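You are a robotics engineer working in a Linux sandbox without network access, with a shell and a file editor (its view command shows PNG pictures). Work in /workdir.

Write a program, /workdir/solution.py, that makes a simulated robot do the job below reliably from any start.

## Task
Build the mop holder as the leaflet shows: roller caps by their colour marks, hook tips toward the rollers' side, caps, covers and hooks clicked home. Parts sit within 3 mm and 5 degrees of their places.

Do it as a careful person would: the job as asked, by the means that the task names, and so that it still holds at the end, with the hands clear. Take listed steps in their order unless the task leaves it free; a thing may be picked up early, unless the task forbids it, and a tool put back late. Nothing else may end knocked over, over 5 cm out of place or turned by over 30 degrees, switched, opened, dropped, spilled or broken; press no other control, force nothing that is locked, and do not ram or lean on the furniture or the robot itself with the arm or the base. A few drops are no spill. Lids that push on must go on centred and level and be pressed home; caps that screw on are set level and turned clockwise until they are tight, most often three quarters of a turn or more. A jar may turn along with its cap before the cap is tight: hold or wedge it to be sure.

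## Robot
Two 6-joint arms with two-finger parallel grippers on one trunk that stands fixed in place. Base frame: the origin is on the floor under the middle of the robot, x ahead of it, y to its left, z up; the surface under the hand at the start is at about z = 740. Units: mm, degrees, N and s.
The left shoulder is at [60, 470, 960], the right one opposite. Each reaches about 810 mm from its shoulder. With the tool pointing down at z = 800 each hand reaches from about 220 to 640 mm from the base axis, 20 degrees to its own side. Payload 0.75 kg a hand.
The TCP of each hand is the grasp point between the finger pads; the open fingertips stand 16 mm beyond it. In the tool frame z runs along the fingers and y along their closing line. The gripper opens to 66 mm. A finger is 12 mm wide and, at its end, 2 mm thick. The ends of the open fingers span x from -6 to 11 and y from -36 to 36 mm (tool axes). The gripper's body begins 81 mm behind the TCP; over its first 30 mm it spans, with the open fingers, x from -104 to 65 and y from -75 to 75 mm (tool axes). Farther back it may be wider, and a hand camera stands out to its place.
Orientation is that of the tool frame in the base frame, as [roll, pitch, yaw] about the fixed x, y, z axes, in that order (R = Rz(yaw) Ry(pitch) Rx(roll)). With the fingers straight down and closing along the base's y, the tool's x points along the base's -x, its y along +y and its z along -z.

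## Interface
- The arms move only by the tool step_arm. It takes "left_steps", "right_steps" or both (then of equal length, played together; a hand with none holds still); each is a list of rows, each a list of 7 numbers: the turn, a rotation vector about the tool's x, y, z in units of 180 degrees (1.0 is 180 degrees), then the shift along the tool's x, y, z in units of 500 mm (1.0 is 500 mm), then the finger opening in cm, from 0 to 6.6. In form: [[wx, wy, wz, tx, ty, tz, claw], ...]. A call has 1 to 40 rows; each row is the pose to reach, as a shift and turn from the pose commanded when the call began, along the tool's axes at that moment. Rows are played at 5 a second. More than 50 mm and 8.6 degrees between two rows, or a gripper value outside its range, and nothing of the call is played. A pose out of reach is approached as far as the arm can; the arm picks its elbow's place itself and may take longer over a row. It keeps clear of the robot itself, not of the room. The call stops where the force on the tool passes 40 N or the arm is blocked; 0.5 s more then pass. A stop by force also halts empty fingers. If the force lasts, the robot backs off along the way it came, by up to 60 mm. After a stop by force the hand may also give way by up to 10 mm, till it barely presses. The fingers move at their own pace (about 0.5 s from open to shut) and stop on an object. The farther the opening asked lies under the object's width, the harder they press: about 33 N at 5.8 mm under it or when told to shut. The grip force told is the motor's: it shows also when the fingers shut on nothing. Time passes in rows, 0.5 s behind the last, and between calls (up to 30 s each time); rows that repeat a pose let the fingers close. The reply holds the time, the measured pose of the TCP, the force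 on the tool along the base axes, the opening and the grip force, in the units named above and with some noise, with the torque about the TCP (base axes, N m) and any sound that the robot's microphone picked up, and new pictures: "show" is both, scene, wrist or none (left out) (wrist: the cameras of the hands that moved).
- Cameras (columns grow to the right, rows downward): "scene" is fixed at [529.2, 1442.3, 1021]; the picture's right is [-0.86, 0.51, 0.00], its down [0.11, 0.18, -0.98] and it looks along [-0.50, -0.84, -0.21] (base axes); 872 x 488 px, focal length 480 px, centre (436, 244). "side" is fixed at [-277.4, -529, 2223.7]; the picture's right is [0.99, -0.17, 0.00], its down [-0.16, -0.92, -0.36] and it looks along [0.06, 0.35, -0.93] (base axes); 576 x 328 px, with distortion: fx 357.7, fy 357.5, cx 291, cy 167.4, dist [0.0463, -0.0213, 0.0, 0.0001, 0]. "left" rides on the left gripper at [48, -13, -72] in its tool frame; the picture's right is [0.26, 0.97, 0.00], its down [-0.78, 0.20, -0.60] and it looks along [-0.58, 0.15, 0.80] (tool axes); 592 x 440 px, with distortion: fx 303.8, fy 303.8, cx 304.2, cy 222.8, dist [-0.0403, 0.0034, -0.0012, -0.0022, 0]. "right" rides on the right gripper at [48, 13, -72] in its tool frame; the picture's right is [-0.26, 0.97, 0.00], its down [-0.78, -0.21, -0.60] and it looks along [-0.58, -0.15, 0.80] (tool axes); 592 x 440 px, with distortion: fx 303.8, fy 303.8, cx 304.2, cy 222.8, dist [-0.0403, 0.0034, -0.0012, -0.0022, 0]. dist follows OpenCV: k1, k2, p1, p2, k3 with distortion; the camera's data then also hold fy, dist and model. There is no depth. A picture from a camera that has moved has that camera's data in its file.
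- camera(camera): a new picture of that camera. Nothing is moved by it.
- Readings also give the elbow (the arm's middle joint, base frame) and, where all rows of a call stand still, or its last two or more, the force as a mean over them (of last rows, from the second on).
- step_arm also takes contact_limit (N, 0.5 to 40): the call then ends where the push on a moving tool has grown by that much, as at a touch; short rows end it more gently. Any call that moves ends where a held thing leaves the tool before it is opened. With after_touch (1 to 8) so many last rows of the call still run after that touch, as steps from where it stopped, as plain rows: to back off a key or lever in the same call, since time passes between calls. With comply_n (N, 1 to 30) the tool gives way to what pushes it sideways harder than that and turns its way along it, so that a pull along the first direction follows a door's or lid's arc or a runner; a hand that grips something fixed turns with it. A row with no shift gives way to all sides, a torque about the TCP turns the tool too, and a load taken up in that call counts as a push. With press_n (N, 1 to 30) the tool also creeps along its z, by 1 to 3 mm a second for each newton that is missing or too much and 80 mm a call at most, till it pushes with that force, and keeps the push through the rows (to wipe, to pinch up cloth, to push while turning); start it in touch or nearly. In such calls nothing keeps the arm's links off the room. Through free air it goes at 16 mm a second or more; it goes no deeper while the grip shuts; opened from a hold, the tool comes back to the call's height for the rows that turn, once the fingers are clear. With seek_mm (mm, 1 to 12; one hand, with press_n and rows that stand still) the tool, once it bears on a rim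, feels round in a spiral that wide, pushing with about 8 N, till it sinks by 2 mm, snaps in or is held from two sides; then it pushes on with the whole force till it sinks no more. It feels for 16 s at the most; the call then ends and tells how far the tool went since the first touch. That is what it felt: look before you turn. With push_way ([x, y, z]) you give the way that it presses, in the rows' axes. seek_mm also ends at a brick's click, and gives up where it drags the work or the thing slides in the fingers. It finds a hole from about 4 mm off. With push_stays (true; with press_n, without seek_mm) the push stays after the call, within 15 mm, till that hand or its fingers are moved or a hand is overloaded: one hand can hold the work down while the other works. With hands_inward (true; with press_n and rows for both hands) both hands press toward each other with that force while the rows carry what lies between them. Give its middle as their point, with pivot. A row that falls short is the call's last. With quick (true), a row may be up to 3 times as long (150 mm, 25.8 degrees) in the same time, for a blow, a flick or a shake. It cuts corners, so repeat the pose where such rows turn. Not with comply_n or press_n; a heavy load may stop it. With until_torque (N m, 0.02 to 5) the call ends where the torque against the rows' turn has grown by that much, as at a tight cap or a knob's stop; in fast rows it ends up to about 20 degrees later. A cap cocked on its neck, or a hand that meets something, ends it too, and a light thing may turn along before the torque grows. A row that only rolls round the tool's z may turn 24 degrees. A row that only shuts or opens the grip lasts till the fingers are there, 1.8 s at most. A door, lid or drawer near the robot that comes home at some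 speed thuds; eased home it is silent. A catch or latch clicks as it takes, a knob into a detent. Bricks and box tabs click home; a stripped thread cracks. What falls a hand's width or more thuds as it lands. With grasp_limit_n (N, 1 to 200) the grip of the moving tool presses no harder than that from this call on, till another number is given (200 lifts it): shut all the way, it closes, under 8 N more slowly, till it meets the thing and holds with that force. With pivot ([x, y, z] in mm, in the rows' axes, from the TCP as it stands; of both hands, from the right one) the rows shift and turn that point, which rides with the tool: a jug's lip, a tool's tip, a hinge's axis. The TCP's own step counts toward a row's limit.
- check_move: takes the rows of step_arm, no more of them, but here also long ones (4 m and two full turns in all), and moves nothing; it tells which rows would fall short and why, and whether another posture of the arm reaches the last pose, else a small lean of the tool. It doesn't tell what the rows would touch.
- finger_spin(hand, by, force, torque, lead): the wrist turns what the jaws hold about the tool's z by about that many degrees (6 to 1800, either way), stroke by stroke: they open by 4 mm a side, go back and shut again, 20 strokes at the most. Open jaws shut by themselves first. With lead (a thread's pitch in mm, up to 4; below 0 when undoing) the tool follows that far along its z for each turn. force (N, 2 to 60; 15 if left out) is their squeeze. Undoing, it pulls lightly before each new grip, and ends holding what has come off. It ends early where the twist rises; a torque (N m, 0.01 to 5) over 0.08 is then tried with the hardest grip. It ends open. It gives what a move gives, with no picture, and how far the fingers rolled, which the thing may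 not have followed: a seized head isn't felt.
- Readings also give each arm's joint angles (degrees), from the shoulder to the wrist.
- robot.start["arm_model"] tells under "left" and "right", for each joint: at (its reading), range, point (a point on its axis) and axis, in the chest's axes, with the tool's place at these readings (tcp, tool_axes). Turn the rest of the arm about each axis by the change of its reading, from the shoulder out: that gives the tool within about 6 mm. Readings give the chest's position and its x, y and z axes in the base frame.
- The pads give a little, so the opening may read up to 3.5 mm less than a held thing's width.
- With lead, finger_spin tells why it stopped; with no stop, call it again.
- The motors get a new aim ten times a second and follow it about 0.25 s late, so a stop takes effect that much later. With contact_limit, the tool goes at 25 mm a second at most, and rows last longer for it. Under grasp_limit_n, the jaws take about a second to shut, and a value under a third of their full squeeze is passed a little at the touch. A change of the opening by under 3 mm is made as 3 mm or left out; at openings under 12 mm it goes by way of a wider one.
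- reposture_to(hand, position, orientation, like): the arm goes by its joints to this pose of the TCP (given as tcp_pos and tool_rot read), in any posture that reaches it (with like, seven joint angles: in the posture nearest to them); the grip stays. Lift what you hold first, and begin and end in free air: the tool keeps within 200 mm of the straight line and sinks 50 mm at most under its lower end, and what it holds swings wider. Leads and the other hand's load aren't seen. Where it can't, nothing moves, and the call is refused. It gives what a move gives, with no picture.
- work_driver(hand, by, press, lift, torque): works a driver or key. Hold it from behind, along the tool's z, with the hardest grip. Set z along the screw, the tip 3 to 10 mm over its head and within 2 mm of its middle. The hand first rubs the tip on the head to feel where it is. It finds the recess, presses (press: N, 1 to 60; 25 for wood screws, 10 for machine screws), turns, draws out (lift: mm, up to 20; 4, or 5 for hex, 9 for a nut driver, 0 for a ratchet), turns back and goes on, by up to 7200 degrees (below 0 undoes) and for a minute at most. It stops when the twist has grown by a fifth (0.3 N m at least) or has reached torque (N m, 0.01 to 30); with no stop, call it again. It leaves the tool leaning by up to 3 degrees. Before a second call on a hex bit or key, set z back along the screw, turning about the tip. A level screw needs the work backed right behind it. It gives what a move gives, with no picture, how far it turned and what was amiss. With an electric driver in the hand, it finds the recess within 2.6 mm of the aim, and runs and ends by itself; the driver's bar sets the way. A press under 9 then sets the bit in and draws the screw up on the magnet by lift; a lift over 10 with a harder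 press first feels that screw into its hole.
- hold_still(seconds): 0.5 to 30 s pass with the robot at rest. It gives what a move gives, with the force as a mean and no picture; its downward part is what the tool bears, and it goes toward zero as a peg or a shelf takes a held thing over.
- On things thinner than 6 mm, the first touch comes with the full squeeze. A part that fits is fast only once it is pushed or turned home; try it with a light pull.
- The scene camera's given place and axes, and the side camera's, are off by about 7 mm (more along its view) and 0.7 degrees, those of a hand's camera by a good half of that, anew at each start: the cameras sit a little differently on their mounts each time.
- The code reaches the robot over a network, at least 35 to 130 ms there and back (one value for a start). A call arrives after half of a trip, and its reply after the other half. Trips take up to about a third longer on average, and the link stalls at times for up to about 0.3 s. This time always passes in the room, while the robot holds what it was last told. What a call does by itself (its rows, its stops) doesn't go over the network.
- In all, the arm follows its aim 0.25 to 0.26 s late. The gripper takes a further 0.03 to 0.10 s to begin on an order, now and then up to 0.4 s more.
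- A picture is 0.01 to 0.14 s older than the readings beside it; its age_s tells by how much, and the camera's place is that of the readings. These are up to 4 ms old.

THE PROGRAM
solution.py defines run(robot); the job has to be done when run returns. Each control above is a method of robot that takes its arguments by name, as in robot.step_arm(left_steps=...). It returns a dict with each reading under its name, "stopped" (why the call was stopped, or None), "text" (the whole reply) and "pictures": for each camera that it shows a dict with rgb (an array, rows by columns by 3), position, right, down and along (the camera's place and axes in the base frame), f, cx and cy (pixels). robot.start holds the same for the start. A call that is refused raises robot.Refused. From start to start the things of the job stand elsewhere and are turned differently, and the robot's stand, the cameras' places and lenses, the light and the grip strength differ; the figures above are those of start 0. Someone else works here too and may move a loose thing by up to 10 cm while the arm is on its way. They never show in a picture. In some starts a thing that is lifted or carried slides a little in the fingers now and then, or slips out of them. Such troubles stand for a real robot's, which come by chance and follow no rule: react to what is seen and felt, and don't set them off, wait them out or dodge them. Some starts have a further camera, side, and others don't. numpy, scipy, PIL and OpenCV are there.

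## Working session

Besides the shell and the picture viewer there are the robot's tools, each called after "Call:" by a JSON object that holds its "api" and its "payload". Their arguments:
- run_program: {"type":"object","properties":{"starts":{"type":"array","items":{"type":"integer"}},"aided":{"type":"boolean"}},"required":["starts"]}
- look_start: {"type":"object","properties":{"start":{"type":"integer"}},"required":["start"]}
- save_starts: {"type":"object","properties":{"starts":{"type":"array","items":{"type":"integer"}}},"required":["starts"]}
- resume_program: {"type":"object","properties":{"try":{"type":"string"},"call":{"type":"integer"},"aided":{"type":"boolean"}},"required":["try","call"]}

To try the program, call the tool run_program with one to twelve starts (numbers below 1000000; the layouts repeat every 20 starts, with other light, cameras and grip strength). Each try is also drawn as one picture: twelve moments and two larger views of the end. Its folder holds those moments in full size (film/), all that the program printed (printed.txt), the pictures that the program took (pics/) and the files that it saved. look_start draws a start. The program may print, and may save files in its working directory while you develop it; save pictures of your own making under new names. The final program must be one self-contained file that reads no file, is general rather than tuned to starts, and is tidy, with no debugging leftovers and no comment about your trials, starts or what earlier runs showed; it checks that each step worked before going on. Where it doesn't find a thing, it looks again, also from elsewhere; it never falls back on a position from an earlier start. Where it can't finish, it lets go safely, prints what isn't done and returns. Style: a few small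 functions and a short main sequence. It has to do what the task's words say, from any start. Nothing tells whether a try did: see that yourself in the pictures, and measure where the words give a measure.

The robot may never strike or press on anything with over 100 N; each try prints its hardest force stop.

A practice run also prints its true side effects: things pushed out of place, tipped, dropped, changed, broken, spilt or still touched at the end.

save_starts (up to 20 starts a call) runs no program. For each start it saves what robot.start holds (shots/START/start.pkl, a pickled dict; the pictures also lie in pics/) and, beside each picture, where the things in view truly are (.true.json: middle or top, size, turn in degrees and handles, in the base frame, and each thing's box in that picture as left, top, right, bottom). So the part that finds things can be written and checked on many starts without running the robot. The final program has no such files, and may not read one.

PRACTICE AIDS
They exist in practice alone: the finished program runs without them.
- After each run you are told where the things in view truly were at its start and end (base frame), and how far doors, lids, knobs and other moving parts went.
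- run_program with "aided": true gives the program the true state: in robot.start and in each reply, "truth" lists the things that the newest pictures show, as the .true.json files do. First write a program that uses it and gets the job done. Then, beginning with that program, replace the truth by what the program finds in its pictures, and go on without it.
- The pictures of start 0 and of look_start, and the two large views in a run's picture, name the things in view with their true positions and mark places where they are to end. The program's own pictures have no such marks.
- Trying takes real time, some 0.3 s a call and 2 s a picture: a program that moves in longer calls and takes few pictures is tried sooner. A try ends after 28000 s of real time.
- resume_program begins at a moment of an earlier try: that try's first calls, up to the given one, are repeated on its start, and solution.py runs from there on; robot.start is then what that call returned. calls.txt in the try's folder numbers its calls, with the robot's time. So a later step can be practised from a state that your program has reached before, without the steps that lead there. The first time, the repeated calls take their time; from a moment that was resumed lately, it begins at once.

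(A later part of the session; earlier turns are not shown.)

View /workdir/v/a.png

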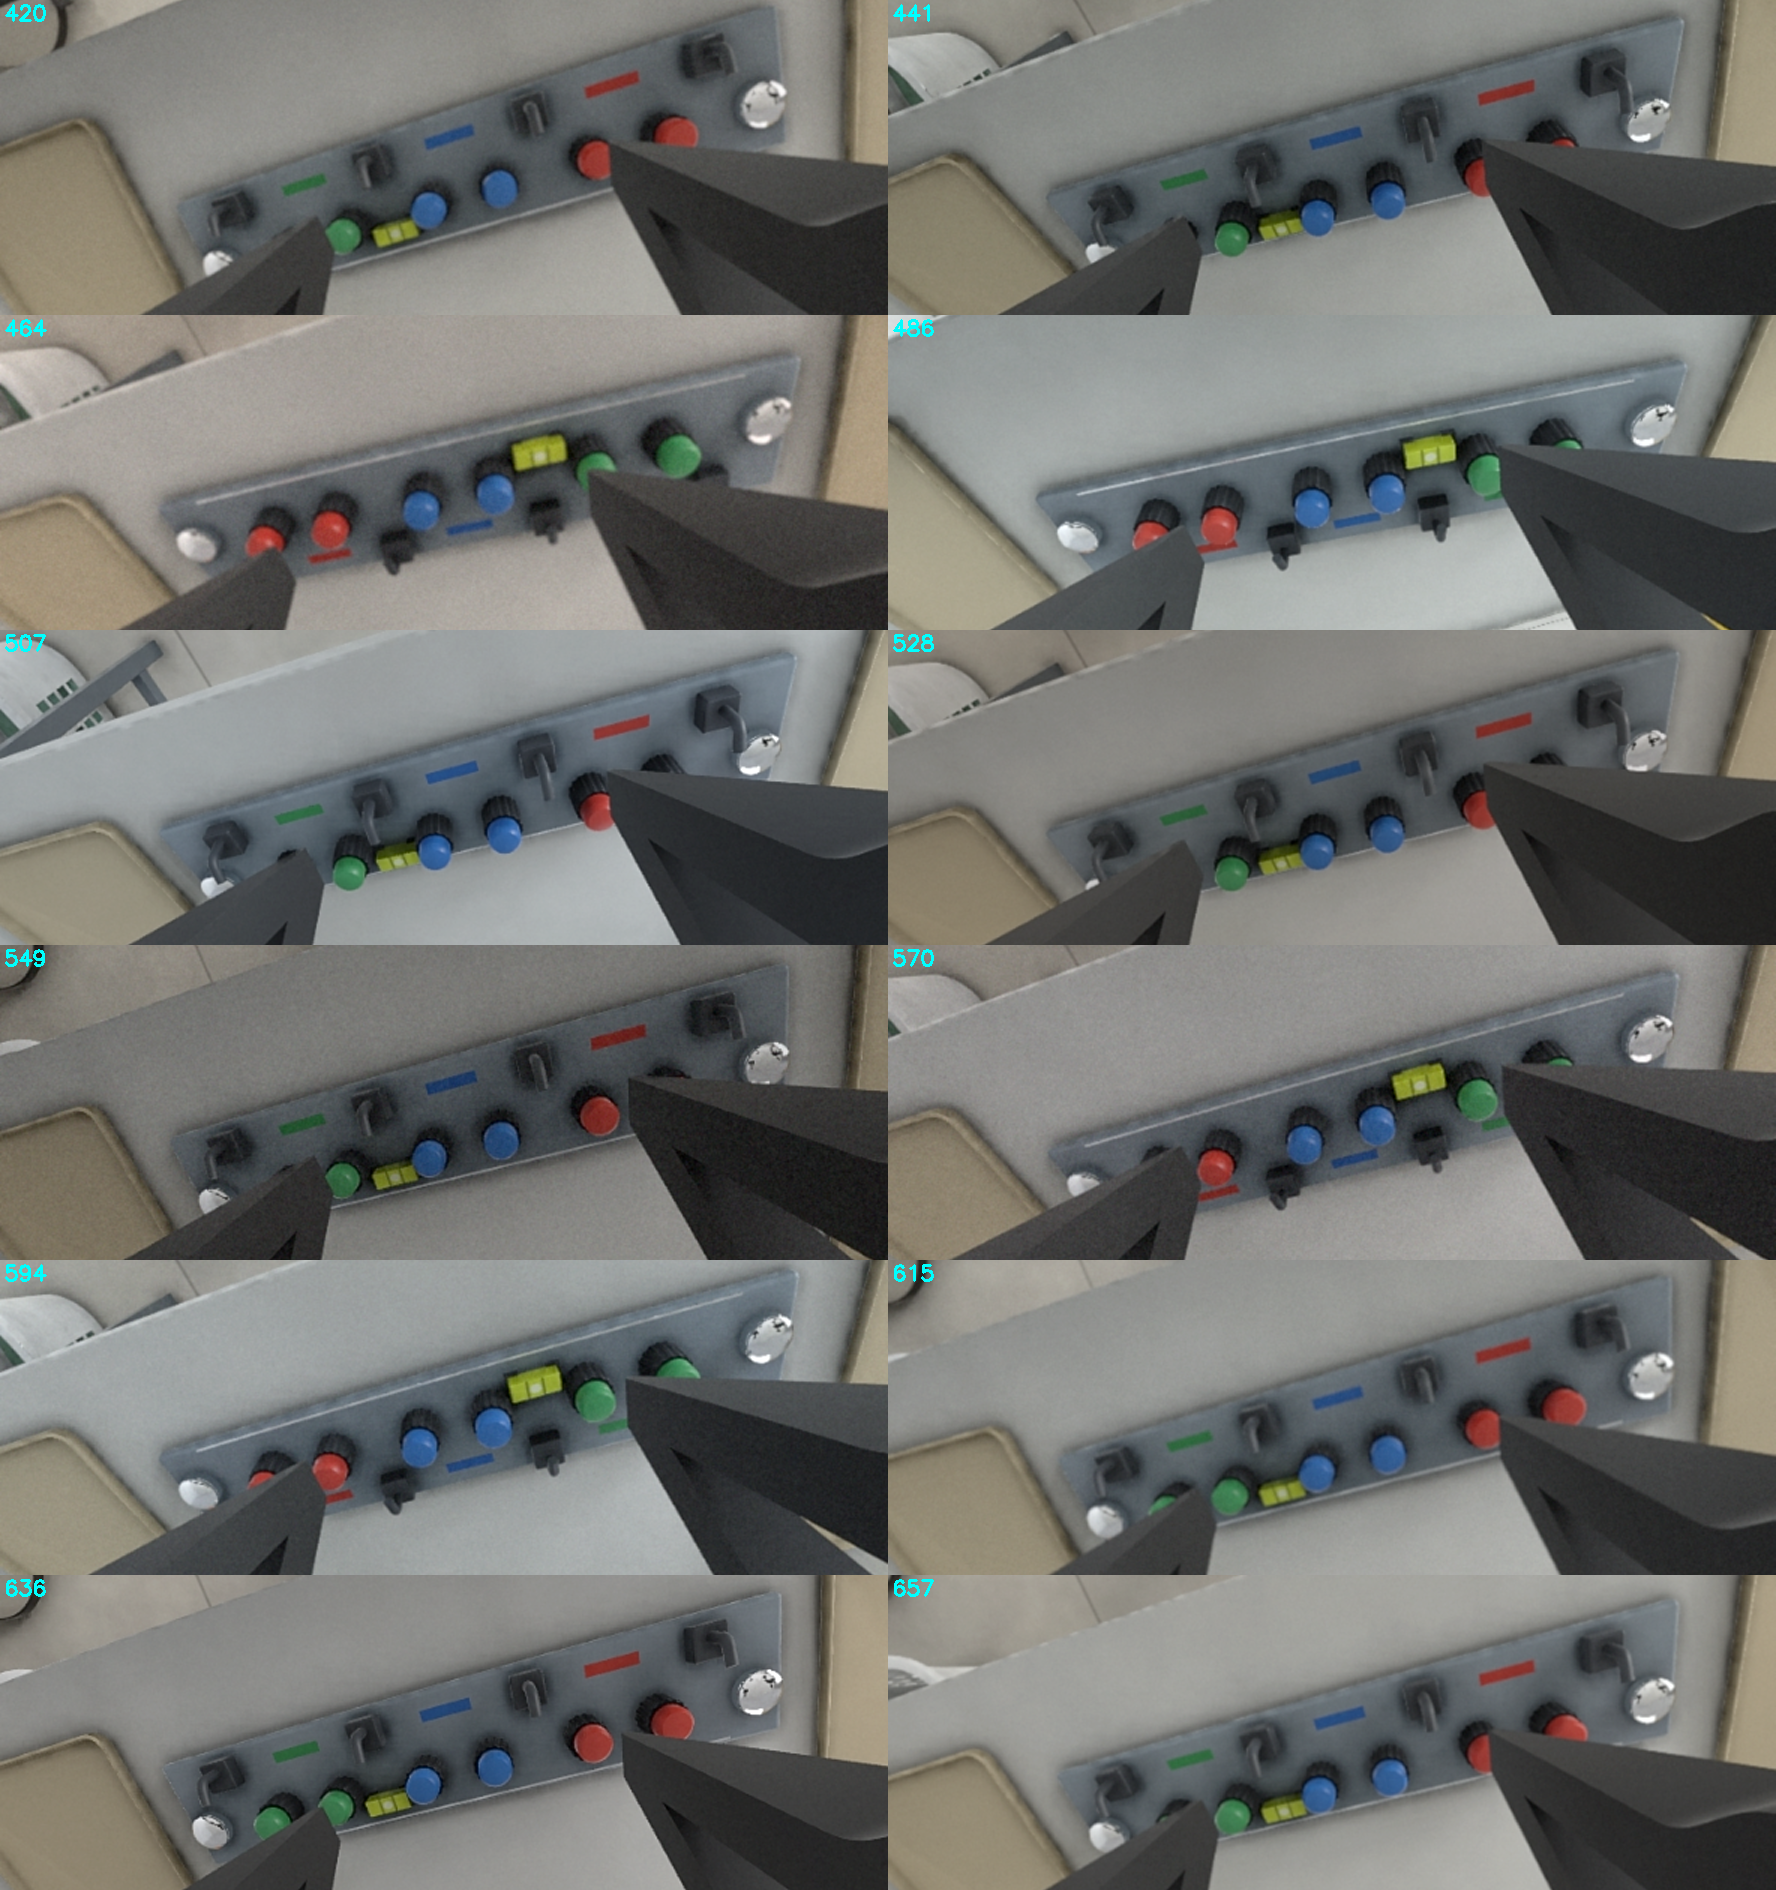

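```bash
cd /workdir && cat job.py
```

```text
from find import *  #X

# ---------------------------------------------------------------- the bench

LEVELS = np.array([741, 745, 749, 753, 757, 762, 769, 777, 786, 793, 800])
SLAB = block(0, 0, (450, 90, 0))
STAND_X = 178  # the front of the robot's stand
CLEAR = 806  # a height over the tallest part


@lru_cache
def hand_points(opening):
    """Points on the underside of the fingers and of the gripper's body, in the tool's frame."""
    t = np.array([0, .1, .2, .35, .5, .7, 1])[:, None, None]
    finger = (FINGER[:4] * (1 - t) + FINGER[4:] * t).reshape(-1, 3)
    finger = np.vstack([finger, (finger[::2] + finger[1::2]) / 2]) + [0, opening / 2, 0]
    body = [(x, y, -77) for x in np.linspace(-104, 65, 12) for y in np.linspace(-75, 75, 11)]
    return np.vstack([finger, finger * [1, -1, 1], body])


def lead(arm, goal, claw=None):
    """Takes the hand and its load to a pose, above all that stands on the table."""
    start = arm.pose()
    if norm(untwist(inv(start) @ goal)) < 25:
        return arm.glide(goal, 6, claw)
    points = np.vstack([hand_points(arm.claw), *([arm.load.points()] if arm.load else [])])
    way = [above(pose, max(CLEAR - apply(pose, points)[:, 2].min(), 0)) for pose in arm.arc(start, goal)]
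    if tip(way[0])[2] > tip(start)[2] + 3:
        arm.glide(way[0], 14)
    arm.go(way[1:] + way[-1:] + between(way[-1], goal, 10), claw)


def park(arm):
    lead(arm, hand_at((330, 400 * arm.sign, 900), 0))


class Terrain:
    """For several heights, how far each cell of the table is from anything that reaches higher."""

    def __init__(self, heights):
        self.gaps = np.array([cv2.distanceTransform(np.uint8(heights < z), cv2.DIST_L2, 3) for z in LEVELS])

    def crowding(self, points, margin=4):
        """By how much, in all, points come nearer than margin to things."""
        i, j = np.clip(np.round(points[:, :2] - CORNER).astype(int), 0, np.array(CELLS) - 1).T
        level = np.searchsorted(LEVELS, points[:, 2]) - 1
        return np.maximum(margin - self.gaps[level, i, j] * (level >= 0), 0).sum()


class Bench(Tracker):
    """The trays, the loose parts and the seats that are still empty."""

    def __init__(self, robot):
        super().__init__(robot)
        self.trays, self.loose, self.empty = {}, [], list(SEATS)
        self.misses, self.fallen, self.tour = [], set(), cycle(TOUR)

    def clicks(self):
        return sum(arm.clicks for arm in self.arms)

    def floor(self, near=35, far=110, aside=150):
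        """A map of the height at which parts rest in and round the trays; the plate counts once a part has fallen."""
        heights = np.zeros(CELLS, np.float32)
        outline = block((far - near) / 2, 0, (300 + near + far, 168 + 2 * aside, 0))
        paint(heights, np.vstack([apply(tray, outline) for tray in self.trays.values()]), TABLE)
        for tray in self.trays.values():
            paint(heights, apply(tray, block(0, 0, (298, 166, 0))), TRAY_FLOOR)
        return paint(heights, apply(self.plate(), SLAB), PLATE_TOP * bool(self.fallen))

    def terrain(self, without=None):
        heights = np.full(CELLS, TABLE, np.float32)
        for tray in self.trays.values():
            paint(heights, apply(tray, block(0, 0, (300, 168, 0))), PLATE_TOP)
            paint(heights, apply(tray, block(0, 0, (290, 158, 0))), TRAY_FLOOR)
        solids = moved(self.plate(), [(None, SLAB)] + PLATE + self.placed)
        solids += [solid for part in self.loose if part is not without for solid in moved(part.pose, HULLS[part.kind])]
        for _, points in sorted(solids, key=lambda solid: solid[1][:, 2].max()):
            paint(heights, points, points[:, 2].max())
        return Terrain(heights + 100 * (GRID[..., 0] < STAND_X))

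    def travel(self, arm, goal, claw=None):
        """Gets the other hand out of the way unless it grips, then leads this one to a pose."""
        for other in self.arms:
            if other is not arm and other.claw and tip(other.pose())[1] * other.sign < 300:
                park(other)
        lead(arm, goal, claw)

    def look_at(self, arm, point, distance, yaw, lean):
        goal = arm.sight(point, distance, yaw, lean)
        if goal is not None:
            self.travel(arm, goal, None if arm.load else 66)
        return arm.look()

    def find_plate(self, arm):
        """Looks for the plate from above, first where it was."""
        self.doubt_plate(5)
        for (x, y), distance in zip(((0, 40), (0, 0), (80, 60), (-60, 60), (40, -90)), (270, 350, 350, 350, 380)):
            point = self.plate()[:3, 3] + (x, y * arm.sign, 0)
            if self.see_plate(self.look_at(arm, point, distance, arm.heading(point) / 2, -10)) is not None:
                return
        raise Stuck('the plate was not found')

    def check_plate(self, arm):
        """Looks where the plate has got to after it was touched."""
        self.doubt_plate(2)
        if self.see_plate(arm.look()) is None:
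            self.find_plate(arm)

    def notice(self, view):
        """Replaces what was known of the loose parts within a view by what it shows beside the mounted ones."""
        view.hidden |= view.cover(inv(view.camera()) @ self.plate(), PLATE + self.placed, 4)
        plan = Plan(view, self.fallen)
        found = plan.parts(self.floor(), [seat.kind for seat in self.empty])
        note(view, *[part.fit for part in found], floor=(dict(self.trays), self.plate(), list(self.placed)))  #D
        self.loose = [part for part in self.loose if not plan.shows(part)]
        for new in found:
            new.sure = new.kind != 'stray' and plan.shows(new)
            same = [part for part in self.loose if norm(new.middle() - part.middle()) < 15 and part not in found]
            if new.sure or not any(part.sure for part in same):
                self.loose = [part for part in self.loose if part not in same] + [new]
        say('   sees', ' '.join('%s%s(%d,%d)%d/%d%s' % (p.kind[:2], '' if upright(p.pose) else '_', *p.middle()[:2], 99 * p.fit.share, 99 * p.fill, '' if p.sure else '?') for p in found))  #D


# ---------------------------------------------------------------- planning

SPARE = 8


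def twins(kind, pose):
    """The poses that a part's symmetry makes equal to this one."""
    return [pose @ turn(2, angle) for angle in range(0, 360, dict(hook=360, level=180).get(kind, 15))]


def grips(kind, leans):
    """Poses of the hand on a part, in the part's frame."""
    return [hand_at((0, 0, MIDDLES[kind]), yaw, lean) @ shift(0, 0, 3.5)
            for yaw in range(0, 360, 90 if kind == 'hook' else 360) for lean in leans]


def effort(arm, terrain, hand, opening):
    """How awkward a pose of the opened hand is; infinite where it is out of reach."""
    if abs(hand[2, 1]) > .2 or not -.7 < hand[2, 0] < .52 or hand[2, 2] > 0:
        return np.inf
    q = arm.joints(hand)
    room = min((q - LOWEST).min(), (HIGHEST - q).min())
    if room < 3 or apply(hand, (0, 0, -200))[0] < 215:
        return np.inf
    return (terrain.crowding(apply(hand, hand_points(opening))) + max(75 - q[2], 0) ** 2 / 40
            + abs(q[5] - q[3]) / 30 + 6 * hand[2, 0] ** 2 + max(15 - room, 0) / 2)


class Move:
    """One carry: its effort, the arm, the part, the grip on it, and the part's pose before and after."""

    def __init__(self, cost=np.inf, arm=None, part=None, grip=None, start=None, end=None):
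        self.cost, self.arm, self.part, self.grip, self.start, self.end = cost, arm, part, grip, start, end
        self.final = False


def cheapest(moves):
    return min([Move(), *moves], key=lambda move: move.cost)


def carries(bench, terrain, part, ends, leans=range(-10, 35, 5)):
    """The ways to carry a part to one of the given poses; ends maps a grip to poses and their further effort."""
    opening = WIDTHS[part.kind] + SPARE
    for arm, grip in product(bench.arms, grips(part.kind, leans)):
        cost, start = min(((effort(arm, terrain, pose @ grip, opening), pose) for pose in twins(part.kind, part.pose)),
                          key=lambda pair: pair[0])
        cost += 30 * sum(norm(untwist(inv(miss) @ start @ grip)) < 12 for miss in bench.misses)
        if part.kind == 'hook' and upright(part.pose):  # it shows best from aslant, its tip along the closing line
            cost += 15 * abs(grip[0, 1]) + max(10 - lean_of(start @ grip), 0)
        if cost < np.inf:
            for end, further in ends(grip):
                yield Move(cost + further + effort(arm, terrain, end @ grip, opening), arm, part, grip, start, end)


def direct(bench, terrain, part, seat):
    ends = [(pose, 0) for pose in twins(part.kind, bench.plate() @ seat.pose)]
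    move = cheapest(carries(bench, terrain, part, lambda grip: ends))
    move.final = True
    return move


def free_spot(bench, terrain, distance, radius):
    """The best place on the table or in a tray with nothing within radius; distance rates the cells."""
    floor = bench.floor(4, -4, -4)
    gap = np.where(floor == TABLE, terrain.gaps[0], terrain.gaps[1] * (floor == TRAY_FLOOR))
    cramped = 2 * np.maximum(radius - gap, 0) ** 2 + 8 * np.maximum(STAND_X + 105 - GRID[..., 0], 0) + 1e4 * (gap == 0)
    cell = np.unravel_index(np.argmin(distance + cramped), CELLS)
    return *GRID[cell], floor[cell]


def home_spot(bench, terrain, sign):
    """A roomy place within easy reach of the arm on one side."""
    return free_spot(bench, terrain, norm(GRID - (430, 330 * sign), axis=2), 45)


def grounded(kind, pose):
    """A pose raised or lowered till the part just touches the level of its origin."""
    return above(pose, pose[2, 3] - Part(kind, pose).points()[:, 2].min())


def tilted(kind, pose, grip, angle):
    """A resting pose tipped about the closing line of a grip, on its lowest edge."""
    axis = (pose @ grip)[:3, 1]
    return grounded(kind, frame(twist(np.r_[0, 0, 0, axis * angle])[:3, :3] @ pose[:3, :3], pose[:3, 3]))


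def stopovers(bench, terrain, kind, spots, seat):
    """The upright poses of a part at the given spots, each with the effort of going on from there to its seat."""
    stops = [flat(*spot, yaw) for spot in spots for yaw in YAWS.get(kind, [0])[::2]]
    efforts = [20 + min(direct(bench, terrain, Part(kind, stop), seat).cost, 60) for stop in stops]
    return [(twin, further) for stop, further in zip(stops, efforts) for twin in twins(kind, stop)]


def stand_up(bench, terrain, part, spots, seat):
    """The carry that tips a lying part onto its foot, or else lays it down turned so that it can be tipped."""
    kind, stops = part.kind, stopovers(bench, terrain, part.kind, spots, seat)

    def tipped(grip):
        return [(tilted(kind, stop, grip, -angle * np.sign(grip[2, 0])), further + abs(angle) / 3)
                for stop, further in stops for angle in (18, 26)]
    lying = grounded(kind, frame(part.pose[:3, :3]))
    turned = [(flat(*spots[-1], yaw) @ lying, 150 + abs(wrap(yaw + np.degrees(np.arctan2(*lying[1::-1, 2])))) / 10)
              for yaw in range(0, 360, 30)]
    return cheapest([*carries(bench, terrain, part, tipped, (-56, -48, 60, 68)),
                     *carries(bench, terrain, part, lambda grip: turned, (-100, -90, -80, 80, 90, 100))])


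def plan_move(bench, part, seat):
    """The next carry that brings a part nearer to its seat: there, to the other hand, or onto its foot."""
    terrain = bench.terrain(part)
    move = direct(bench, terrain, part, seat) if upright(part.pose) else Move()
    if move.cost < 22:
        return move
    reach = [norm(GRID - shoulder[:2], axis=2) for shoulder in SHOULDERS.values()]
    shared = free_spot(bench, terrain, np.maximum(*reach), 36 if part.kind == 'hook' else 28)
    if not upright(part.pose):
        return stand_up(bench, terrain, part, [shared, home_spot(bench, terrain, np.sign(part.pose[1, 3]))], seat)
    stops = [(stop, further) for stop, further in stopovers(bench, terrain, part.kind, [shared], seat) if further < 80]
    return cheapest([move, *carries(bench, terrain, part, lambda grip: stops)])


# ---------------------------------------------------------------- handling

def last_look(bench, move):
    """Looks at the part from close by; returns it and the hand's pose on it, if it still lies as planned."""
    arm, hand = move.arm, move.start @ move.grip
    bench.loose.remove(move.part)
    bench.notice(bench.look_at(arm, move.part.middle(), 150, heading_of(hand), min(round(lean_of(hand)), 20)))
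    for part in bench.loose:
        for pose in twins(part.kind, part.pose) if part.kind == move.part.kind else ():
            change = untwist(inv(pose) @ move.start)
            if norm(change[:3]) < 10 and norm(change[3:]) < 12:
                return part, pose @ move.grip
    say('   not there')  #D
    return None, hand


def close_on(arm, kind, goal):
    """Lowers the open fingers round a part and shuts them, higher up if a tray's rim is in their way."""
    for lift in (0, 4, 7):
        arm.glide(above(goal, lift + 1), 6)
        arm.settle(above(goal, lift), 1, 1.2, 2)
        miss = tip(arm.pose()) - tip(goal)
        say('   pick', miss, 'RAISED' * bool(lift))  #D
        if norm(miss[:2]) < 4 and miss[2] < lift + 4.6:
            excess = arm.grip(0) + 1 - WIDTHS[kind]
            say('   excess', float(excess))  #D
            if not 2.2 <= excess < 6:
                return abs(excess) < 2.2
            arm.grip(WIDTHS[kind] + SPARE)
        elif kind != 'hook':  # the other parts are better tried from another side
            break
    return False


def pick(bench, move):
    """Grips the part where a last look shows it; tells whether the hand now holds it."""
    arm, kind = move.arm, move.part.kind
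    part, goal = last_look(bench, move)
    if part:
        ready = above(goal @ shift(0, 0, -22), 8)
        bench.travel(arm, ready, WIDTHS[kind] + SPARE)
        arm.settle(ready, 1.2, 6, 2)
        if close_on(arm, kind, goal):
            bench.loose.remove(part)
            arm.load = Part(kind, twist(untwist(inv(arm.pose()) @ goal) * [1, 0, 1, 0, 1, 0]) @ inv(move.grip))
            return True
        say('   MISSED')  #D
        let_go(arm, WIDTHS[kind] + SPARE)
        bench.notice(arm.look())
    bench.misses.append(goal)
    return False


def let_go(arm, opening):
    """Opens the fingers a little, draws the hand back and opens it wide."""
    arm.load = None
    arm.grip(opening)
    arm.glide(above(arm.pose() @ shift(0, 0, -24), 26), 8)
    arm.grip(66)


def lower(arm, point, aim, depth=0):
    """Lowers a point of the hand toward the aim till it bears on something; returns the height that is left.

    Just over a rim that stands depth above the aim, it waits till the point is well centred.
    """
    ahead = waits = 0
    miss = apply(arm.pose(), point) - aim
    while ahead < (3.5 if miss[2] < depth + 3 else 12) and miss[2] > -6 and arm.reply[arm.side + '_force'][2] < 26:
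        gap = miss[2] - depth
        wait = depth and .2 < gap < 2.5 and norm(miss[:2]) > .4 and waits < 6
        drop = 0 if wait else np.clip(min(abs(gap) - 1.5, miss[2]), 1.3, 5)
        arm.inch(point, np.r_[np.clip(-miss[:2], -2.5, 2.5), -drop])
        before, miss = miss[2], apply(arm.pose(), point) - aim
        sunk, waits = before - miss[2], waits + wait
        ahead = np.clip(ahead + drop - sunk, 0, 1 if 0 < drop < 2 * sunk else 99)
        say('      lower', miss, ahead, arm.reply[arm.side + '_force'])  #D
    return miss[2]


def press(arm, forces):
    """Pushes down harder and harder where the hand is, till something clicks or gives way."""
    clicks, start = arm.clicks, arm.pose()
    for force in forces:
        sunk = tip(start)[2] - tip(arm.pose())[2]
        if arm.clicks > clicks or sunk > 2.5 or not arm.push(above(start, -sunk), force):
            break
        say('      push', force, tip(arm.pose()) - tip(start), arm.reply[arm.side + '_force'])  #D
    arm.push(arm.pose(), 0)


def set_down(bench, arm, end, last_try=False):
    """Stands the held part at a free place, or elsewhere if it meets something there."""
    part = Part(arm.load.kind, end)
    if not last_try and any(norm(other.points() - part.middle(), axis=1).min() < 20 for other in bench.loose):
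        return put_away(bench, arm)
    for attempt in range(2):
        bench.travel(arm, above(end @ inv(arm.load.pose), 14))
        if not attempt:
            arm.look()
    foot = arm.load.pose[:3, 3]
    height = lower(arm, foot, end[:3, 3])
    say('   down', height)  #D
    if height > 7 and not last_try:
        bench.loose.append(Part('stray', flat(*end[:3, 3])))
        arm.glide(above(arm.pose(), 15), 6)
        return put_away(bench, arm)
    let_go(arm, WIDTHS[part.kind] + SPARE)
    if end[2, 2] > .7:
        part.pose = flat(*end[:2, 3], part.points()[:, 2].min(), yaw_of(end))
    bench.loose.append(part)
    bench.notice(arm.look())


def put_away(bench, arm):
    """Stands the held part at a free place on the arm's own side."""
    terrain, load = bench.terrain(), arm.load
    spot, rest = home_spot(bench, terrain, arm.sign), grounded(load.kind, frame((arm.pose() @ load.pose)[:3, :3]))
    end = min((flat(*spot, yaw) @ rest for yaw in range(0, 360, 15)),
              key=lambda end: effort(arm, terrain, end @ inv(load.pose), WIDTHS[load.kind] + SPARE))
    set_down(bench, arm, end, True)


def hover(bench, arm, local, height, claw=None):
    """Brings the hand or its load over a pose given on the plate; returns that pose as it is seen from there."""
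    for attempt in range(4):
        goal = bench.plate() @ local
        bench.travel(arm, above(goal @ inv(arm.load.pose) if arm.load else goal, height), claw)
        plate = bench.see_plate(arm.look())
        seen = frame((bench.plate() @ local)[:3, :3], apply(bench.plate() if plate is None else plate, local[:3, 3]))
        if plate is None and not attempt:
            bench.find_plate(arm)
        elif norm((seen - goal)[:2, 3]) < 6:
            break
    return seen


def thread(arm, goal, depth):
    """Slides the held part onto its peg, feeling round if it meets the rim; tells whether it went on."""
    foot, hand = arm.load.pose[:3, 3], goal @ inv(arm.load.pose)
    arm.glide(above(hand, depth + 7), 3)
    arm.settle(above(hand, depth + 6), 1.5, 3, 1, foot)
    height = lower(arm, foot, goal[:3, 3], depth)
    for degrees in (.5, .75, 1, 1.2):
        if height < .4 * depth:
            break
        arm.wiggle(degrees)
        at = apply(arm.pose(), foot)
        say('      wiggle', degrees, at - goal[:3, 3])  #D
        if at[2] - goal[2, 3] < height - 1:
            height = lower(arm, foot, np.r_[at[:2], goal[2, 3]])
    return height < .4 * depth


def insert(bench, arm, end, seat):
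    """Puts the held part on its seat and pushes as hard as the grip holds; tells whether it went on."""
    local, clicks = inv(bench.plate()) @ end, arm.clicks
    for _ in range(3):
        goal = hover(bench, arm, local, seat.depth + 12)
        if abs(yaw_of(inv(arm.pose() @ arm.load.pose) @ goal)) > 45:
            say('   TWISTED')  #D
            break
        if thread(arm, goal, seat.depth) or arm.clicks > clicks:
            press(arm, (6, 11, 16, 20) if seat.clicks and arm.clicks == clicks else ())
            let_go(arm, WIDTHS[seat.kind] + SPARE)
            bench.check_plate(arm)
            return True
        say('   BLOCKED')  #D
        arm.glide(above(arm.pose(), 12), 4)
        bench.doubt_plate(2)
    return False


def press_home(bench, seat):
    """Presses a part on its seat with the fingertips, astride a hook's stem; tells whether they met the part."""
    terrain, opening = bench.terrain(), 13 * (seat.kind == 'hook')
    top = seat.pose @ shift(0, 0, 15.5)
    hands = [hand_at(top[:3, 3], yaw, lean) @ shift(-min(lean, 4), 0, 0) for lean in range(0, 35, 3)
             for yaw in ((90, 270) if opening else range(0, 360, 15))]
    arm, local = min(product(bench.arms, hands),
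                     key=lambda pair: effort(pair[0], terrain, above(bench.plate() @ pair[1], 20), opening))
    goal = hover(bench, arm, local, 45, 66)
    arm.grip(opening)
    arm.glide(above(goal, 9), 6)
    height = lower(arm, TIP, tip(goal), 3)
    say('   PRESS HOME', arm.side, height, 'lean', lean_of(goal))  #D
    press(arm, (10, 16, 21, 25, 28, 45) if height > -4 else ())
    let_go(arm, opening)
    bench.check_plate(arm)
    return height > -4


# ---------------------------------------------------------------- the job

class Seat:
    """A part's place on the plate, how far it slides on, and whether it clicks home."""

    def __init__(self, kind, at, z, depth, clicks):
        self.kind, self.pose, self.depth, self.clicks = kind, shift(*at, z), depth, clicks


SEATS = ([Seat('level', CRADLE, 0, 5, False)] + [Seat('roller', at, 0, 33, False) for at in AXLES]
         + [Seat(min(MARKS, key=lambda colour: abs(MARKS[colour][0] - at[0])), at, 24.2, 9, True) for at in AXLES]
         + [Seat('hook', at, 0, 10, True) for at in STUDS] + [Seat('cover', at, 0, 8, True) for at in BOSSES])


def calibrate(bench, arm):
    """Finds the camera's place on the hand and the plate, and learns the arm's errors from sights of it."""
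    for y in (400, 300, 480):
        if arm.find_mount(arm.look()):
            break
        arm.glide(hand_at((380, y * arm.sign, 950), 0))
    bench.find_plate(arm)
    for offset, distance, turned, lean in ((60, 230, 35, 0), (130, 170, -30, -10), (130, 150, 20, 10)):
        point = apply(bench.plate(), (offset * arm.sign * np.sign(bench.plate()[1, 0]), 0, 0))
        bench.see_plate(bench.look_at(arm, point, distance, arm.heading(point) + turned * arm.sign, lean))


def find_tray_of(bench, arm):
    for x, y in product((450, 380, 520), (350, 280, 420)):
        point = np.array([x, bench.plate()[1, 3] + y * arm.sign, TABLE])
        tray = find_tray(Plan(bench.look_at(arm, point, 400, -15 * arm.sign, -25)))
        if tray is not None and tray[1, 3] * arm.sign > 0:
            bench.trays[arm.side] = tray
            say(arm.side, 'tray', tray[:2, 3], yaw_of(tray))  #D
            return
    raise Stuck('a tray was not found')


IN_TRAY = (-70, -60), (70, -60), (70, 60), (-70, 60)
ROUND_TRAY = (-100, -190), (-100, -330), (40, -330), (40, -190), (190, -120), (190, 60), (40, 160), (-90, 160)
TOUR = [(hand, point, yaw) for yaw in (-15, -55) for points in (IN_TRAY, ROUND_TRAY)
        for hand in (0, 1) for point in points]


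def survey(bench):
    """Looks for loose parts from the next place of a tour in and round both trays."""
    hand, (x, y), yaw = next(bench.tour)
    arm = bench.arms[hand]
    tray = bench.trays[arm.side]
    bench.notice(bench.look_at(arm, apply(tray, (x, y * arm.sign, 0)), 260, yaw_of(tray) + yaw * arm.sign, -20))


def hold_axle(bench, arm):
    """Grips the plate's outer axle on the arm's side; returns the hand's pose on the plate."""
    axle = apply(bench.plate(), (140 * arm.sign * np.sign(bench.plate()[1, 0]), 12, 9))
    hands = [hand_at(axle, arm.heading(axle), lean) for lean in range(10, 45, 4)]
    hold = next((hand for hand in hands if arm.room(hand) > 8), hands[-1])
    goal = hover(bench, arm, inv(bench.plate()) @ hold, 55, 40)
    arm.glide(goal, 8)
    arm.settle(goal, 1, 2, 2)
    arm.grip(0)
    say(arm.side, 'holds', float(arm.width))  #D
    return inv(bench.plate()) @ arm.pose()


def haul(bench):
    """Draws the plate with both hands to where they reach all of it."""
    trays = list(bench.trays.values())
    middle = np.maximum(np.mean([apply(tray, (-62, 0, 0)) for tray in trays], 0), (STAND_X + 195, -np.inf, 0))
    yaw = np.degrees(np.arctan2(*(trays[0] - trays[1])[1::-1, 3]))
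    for _ in range(4):
        if norm(middle[:2] - bench.state[-3:-1]) < 14 and abs((yaw - bench.state[-1] + 90) % 180 - 90) < 5:
            return
        holds = [(arm, hold_axle(bench, arm)) for arm in bench.arms]
        if all(abs(arm.width - 9.5) < 2 for arm in bench.arms):
            start = bench.state[-3:].copy()
            way = np.r_[middle[:2] - start[:2], (yaw - start[2] + 90) % 180 - 90]
            for share, (arm, hold) in product(np.linspace(0, 1, int(norm(way * [1, 1, 3]) / 22) + 2)[1:], holds):
                bench.state[-3:] = start + way * share
                arm.glide(bench.plate() @ hold)
        bench.doubt_plate(8)
        for arm in bench.arms:
            arm.grip(30)
        for arm in bench.arms:
            let_go(arm, 30)
            bench.check_plate(arm)


def choose(bench, seat):
    """The best next carry for a seat, of a part that has fallen on the plate first; it looks round till it has one."""
    for looks in range(2 * len(TOUR)):
        moves = [plan_move(bench, part, seat) for part in bench.loose if part.kind == seat.kind]
        if moves := [move for move in moves if move.arm]:
            return min(moves, key=lambda move: move.cost - 60 * (move.part.points()[:, 2].min() > PLATE_TOP - 3))
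        say('no move for', seat.kind)  #D
        if looks == len(TOUR):
            bench.fallen.add(seat.kind)
        survey(bench)
    raise Stuck('no %s was found within reach' % seat.kind)


def seated(bench, arm, seat):
    """Looks from two sides whether a seat holds its part."""
    for turned in (0, 40):
        point = apply(bench.plate() @ seat.pose, (0, 0, 8))
        view = bench.look_at(arm, point, 130, arm.heading(point) + turned * arm.sign, -10)
        if (plate := bench.see_plate(view)) is not None:
            fit = view.fit(inv(view.camera()) @ plate @ seat.pose, SHAPES[seat.kind], spread(.7, .7, 1.5, 4, 4, .5),
                           (5, 4, 3, 2), step=3)
            say('   SEATED?', fit.hits, '%.2f' % fit.share); note(view, fit)  #D
            if fit.share > .5 and fit.hits > 25:
                return True
    return False


def recover(bench, move, seat):
    """Looks for a part that has slipped from the fingers; tells whether it fell onto its seat."""
    arm, way = move.arm, np.linspace(tip(move.arm.pose()), move.start[:3, 3], 3)
    say('DROPPED', way[0])  #D
    let_go(arm, WIDTHS[seat.kind] + SPARE)
    bench.check_plate(arm)
    if move.final and seated(bench, arm, seat):
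        return True
    bench.fallen.add(seat.kind)
    for point in way:
        bench.notice(bench.look_at(arm, np.r_[point[:2], TABLE], 230, arm.heading(point), -15))
    return False


def carry(bench, move, seat):
    """Makes one carry; tells whether the seat now holds a part."""
    say(seat.kind, seat.pose[:2, 3], move.arm.side, 'cost', move.cost, 'from', move.start[:3, 3], 'to', move.end[:3, 3], 'FINAL' if move.final else '', 'lean', *[lean_of(p @ move.grip) for p in (move.start, move.end)], 'yaw', *[heading_of(p @ move.grip) for p in (move.start, move.end)])  #D
    if not pick(bench, move):
        return False
    try:
        if not move.final:
            set_down(bench, move.arm, move.end)
            return False
        if insert(bench, move.arm, move.end, seat):
            return True
        put_away(bench, move.arm)
        return seated(bench, move.arm, seat)
    except Dropped:
        return recover(bench, move, seat)


def secure(bench, seat, clicks):
    """Presses a seated part till it is heard to click; tells whether it is home, or else has come off."""
    for _ in range(4):
        if not seat.clicks or bench.clicks() > clicks:
            return True
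        if not press_home(bench, seat):
            return False
    if bench.clicks() == clicks:
        print('Not done: a %s did not click home' % seat.kind)
    return True


def mount(bench, seat):
    """Brings a part to its seat, by as many carries as it takes, and sees it home."""
    for _ in range(30):
        move, clicks = choose(bench, seat), bench.clicks()
        if carry(bench, move, seat) and secure(bench, seat, clicks):
            bench.placed += moved(seat.pose, SHAPES[seat.kind])
            bench.empty.remove(seat)
            say('   RESULT', seat.kind, 'ok')  #D
            return
    raise Stuck('no %s could be mounted' % seat.kind)


def prepare(bench):
    """Finds the plate, the trays and the loose parts, and brings the plate within reach."""
    for arm in bench.arms[::-1]:
        calibrate(bench, arm)
    for arm in bench.arms:
        find_tray_of(bench, arm)
    haul(bench)
    for _ in IN_TRAY * 2:
        survey(bench)


def withdraw(bench, arm):
    """Lets go of whatever the hand still holds and takes it clear of the work."""
    with suppress(Dropped, arm.robot.Refused):
        if arm.load:
            put_away(bench, arm)
    if not arm.claw:
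        let_go(arm, 36)
    park(arm)


def run(robot):
    robot = Rec(robot)  #D
    bench = Bench(robot)
    try:
        prepare(bench)
        for seat in SEATS:
            mount(bench, seat)
        note(bench.look_at(bench.arms[1], bench.plate()[:3, 3], 330, 0, -20), final=1)  #D
    except (Stuck, robot.Refused) as reason:
        print('Not done, as %s: %s' % (reason, ', '.join(seat.kind for seat in bench.empty)))
    finally:  #D
        dump()  #D
    for arm in bench.arms:
        withdraw(bench, arm)
    dump()  #D
```

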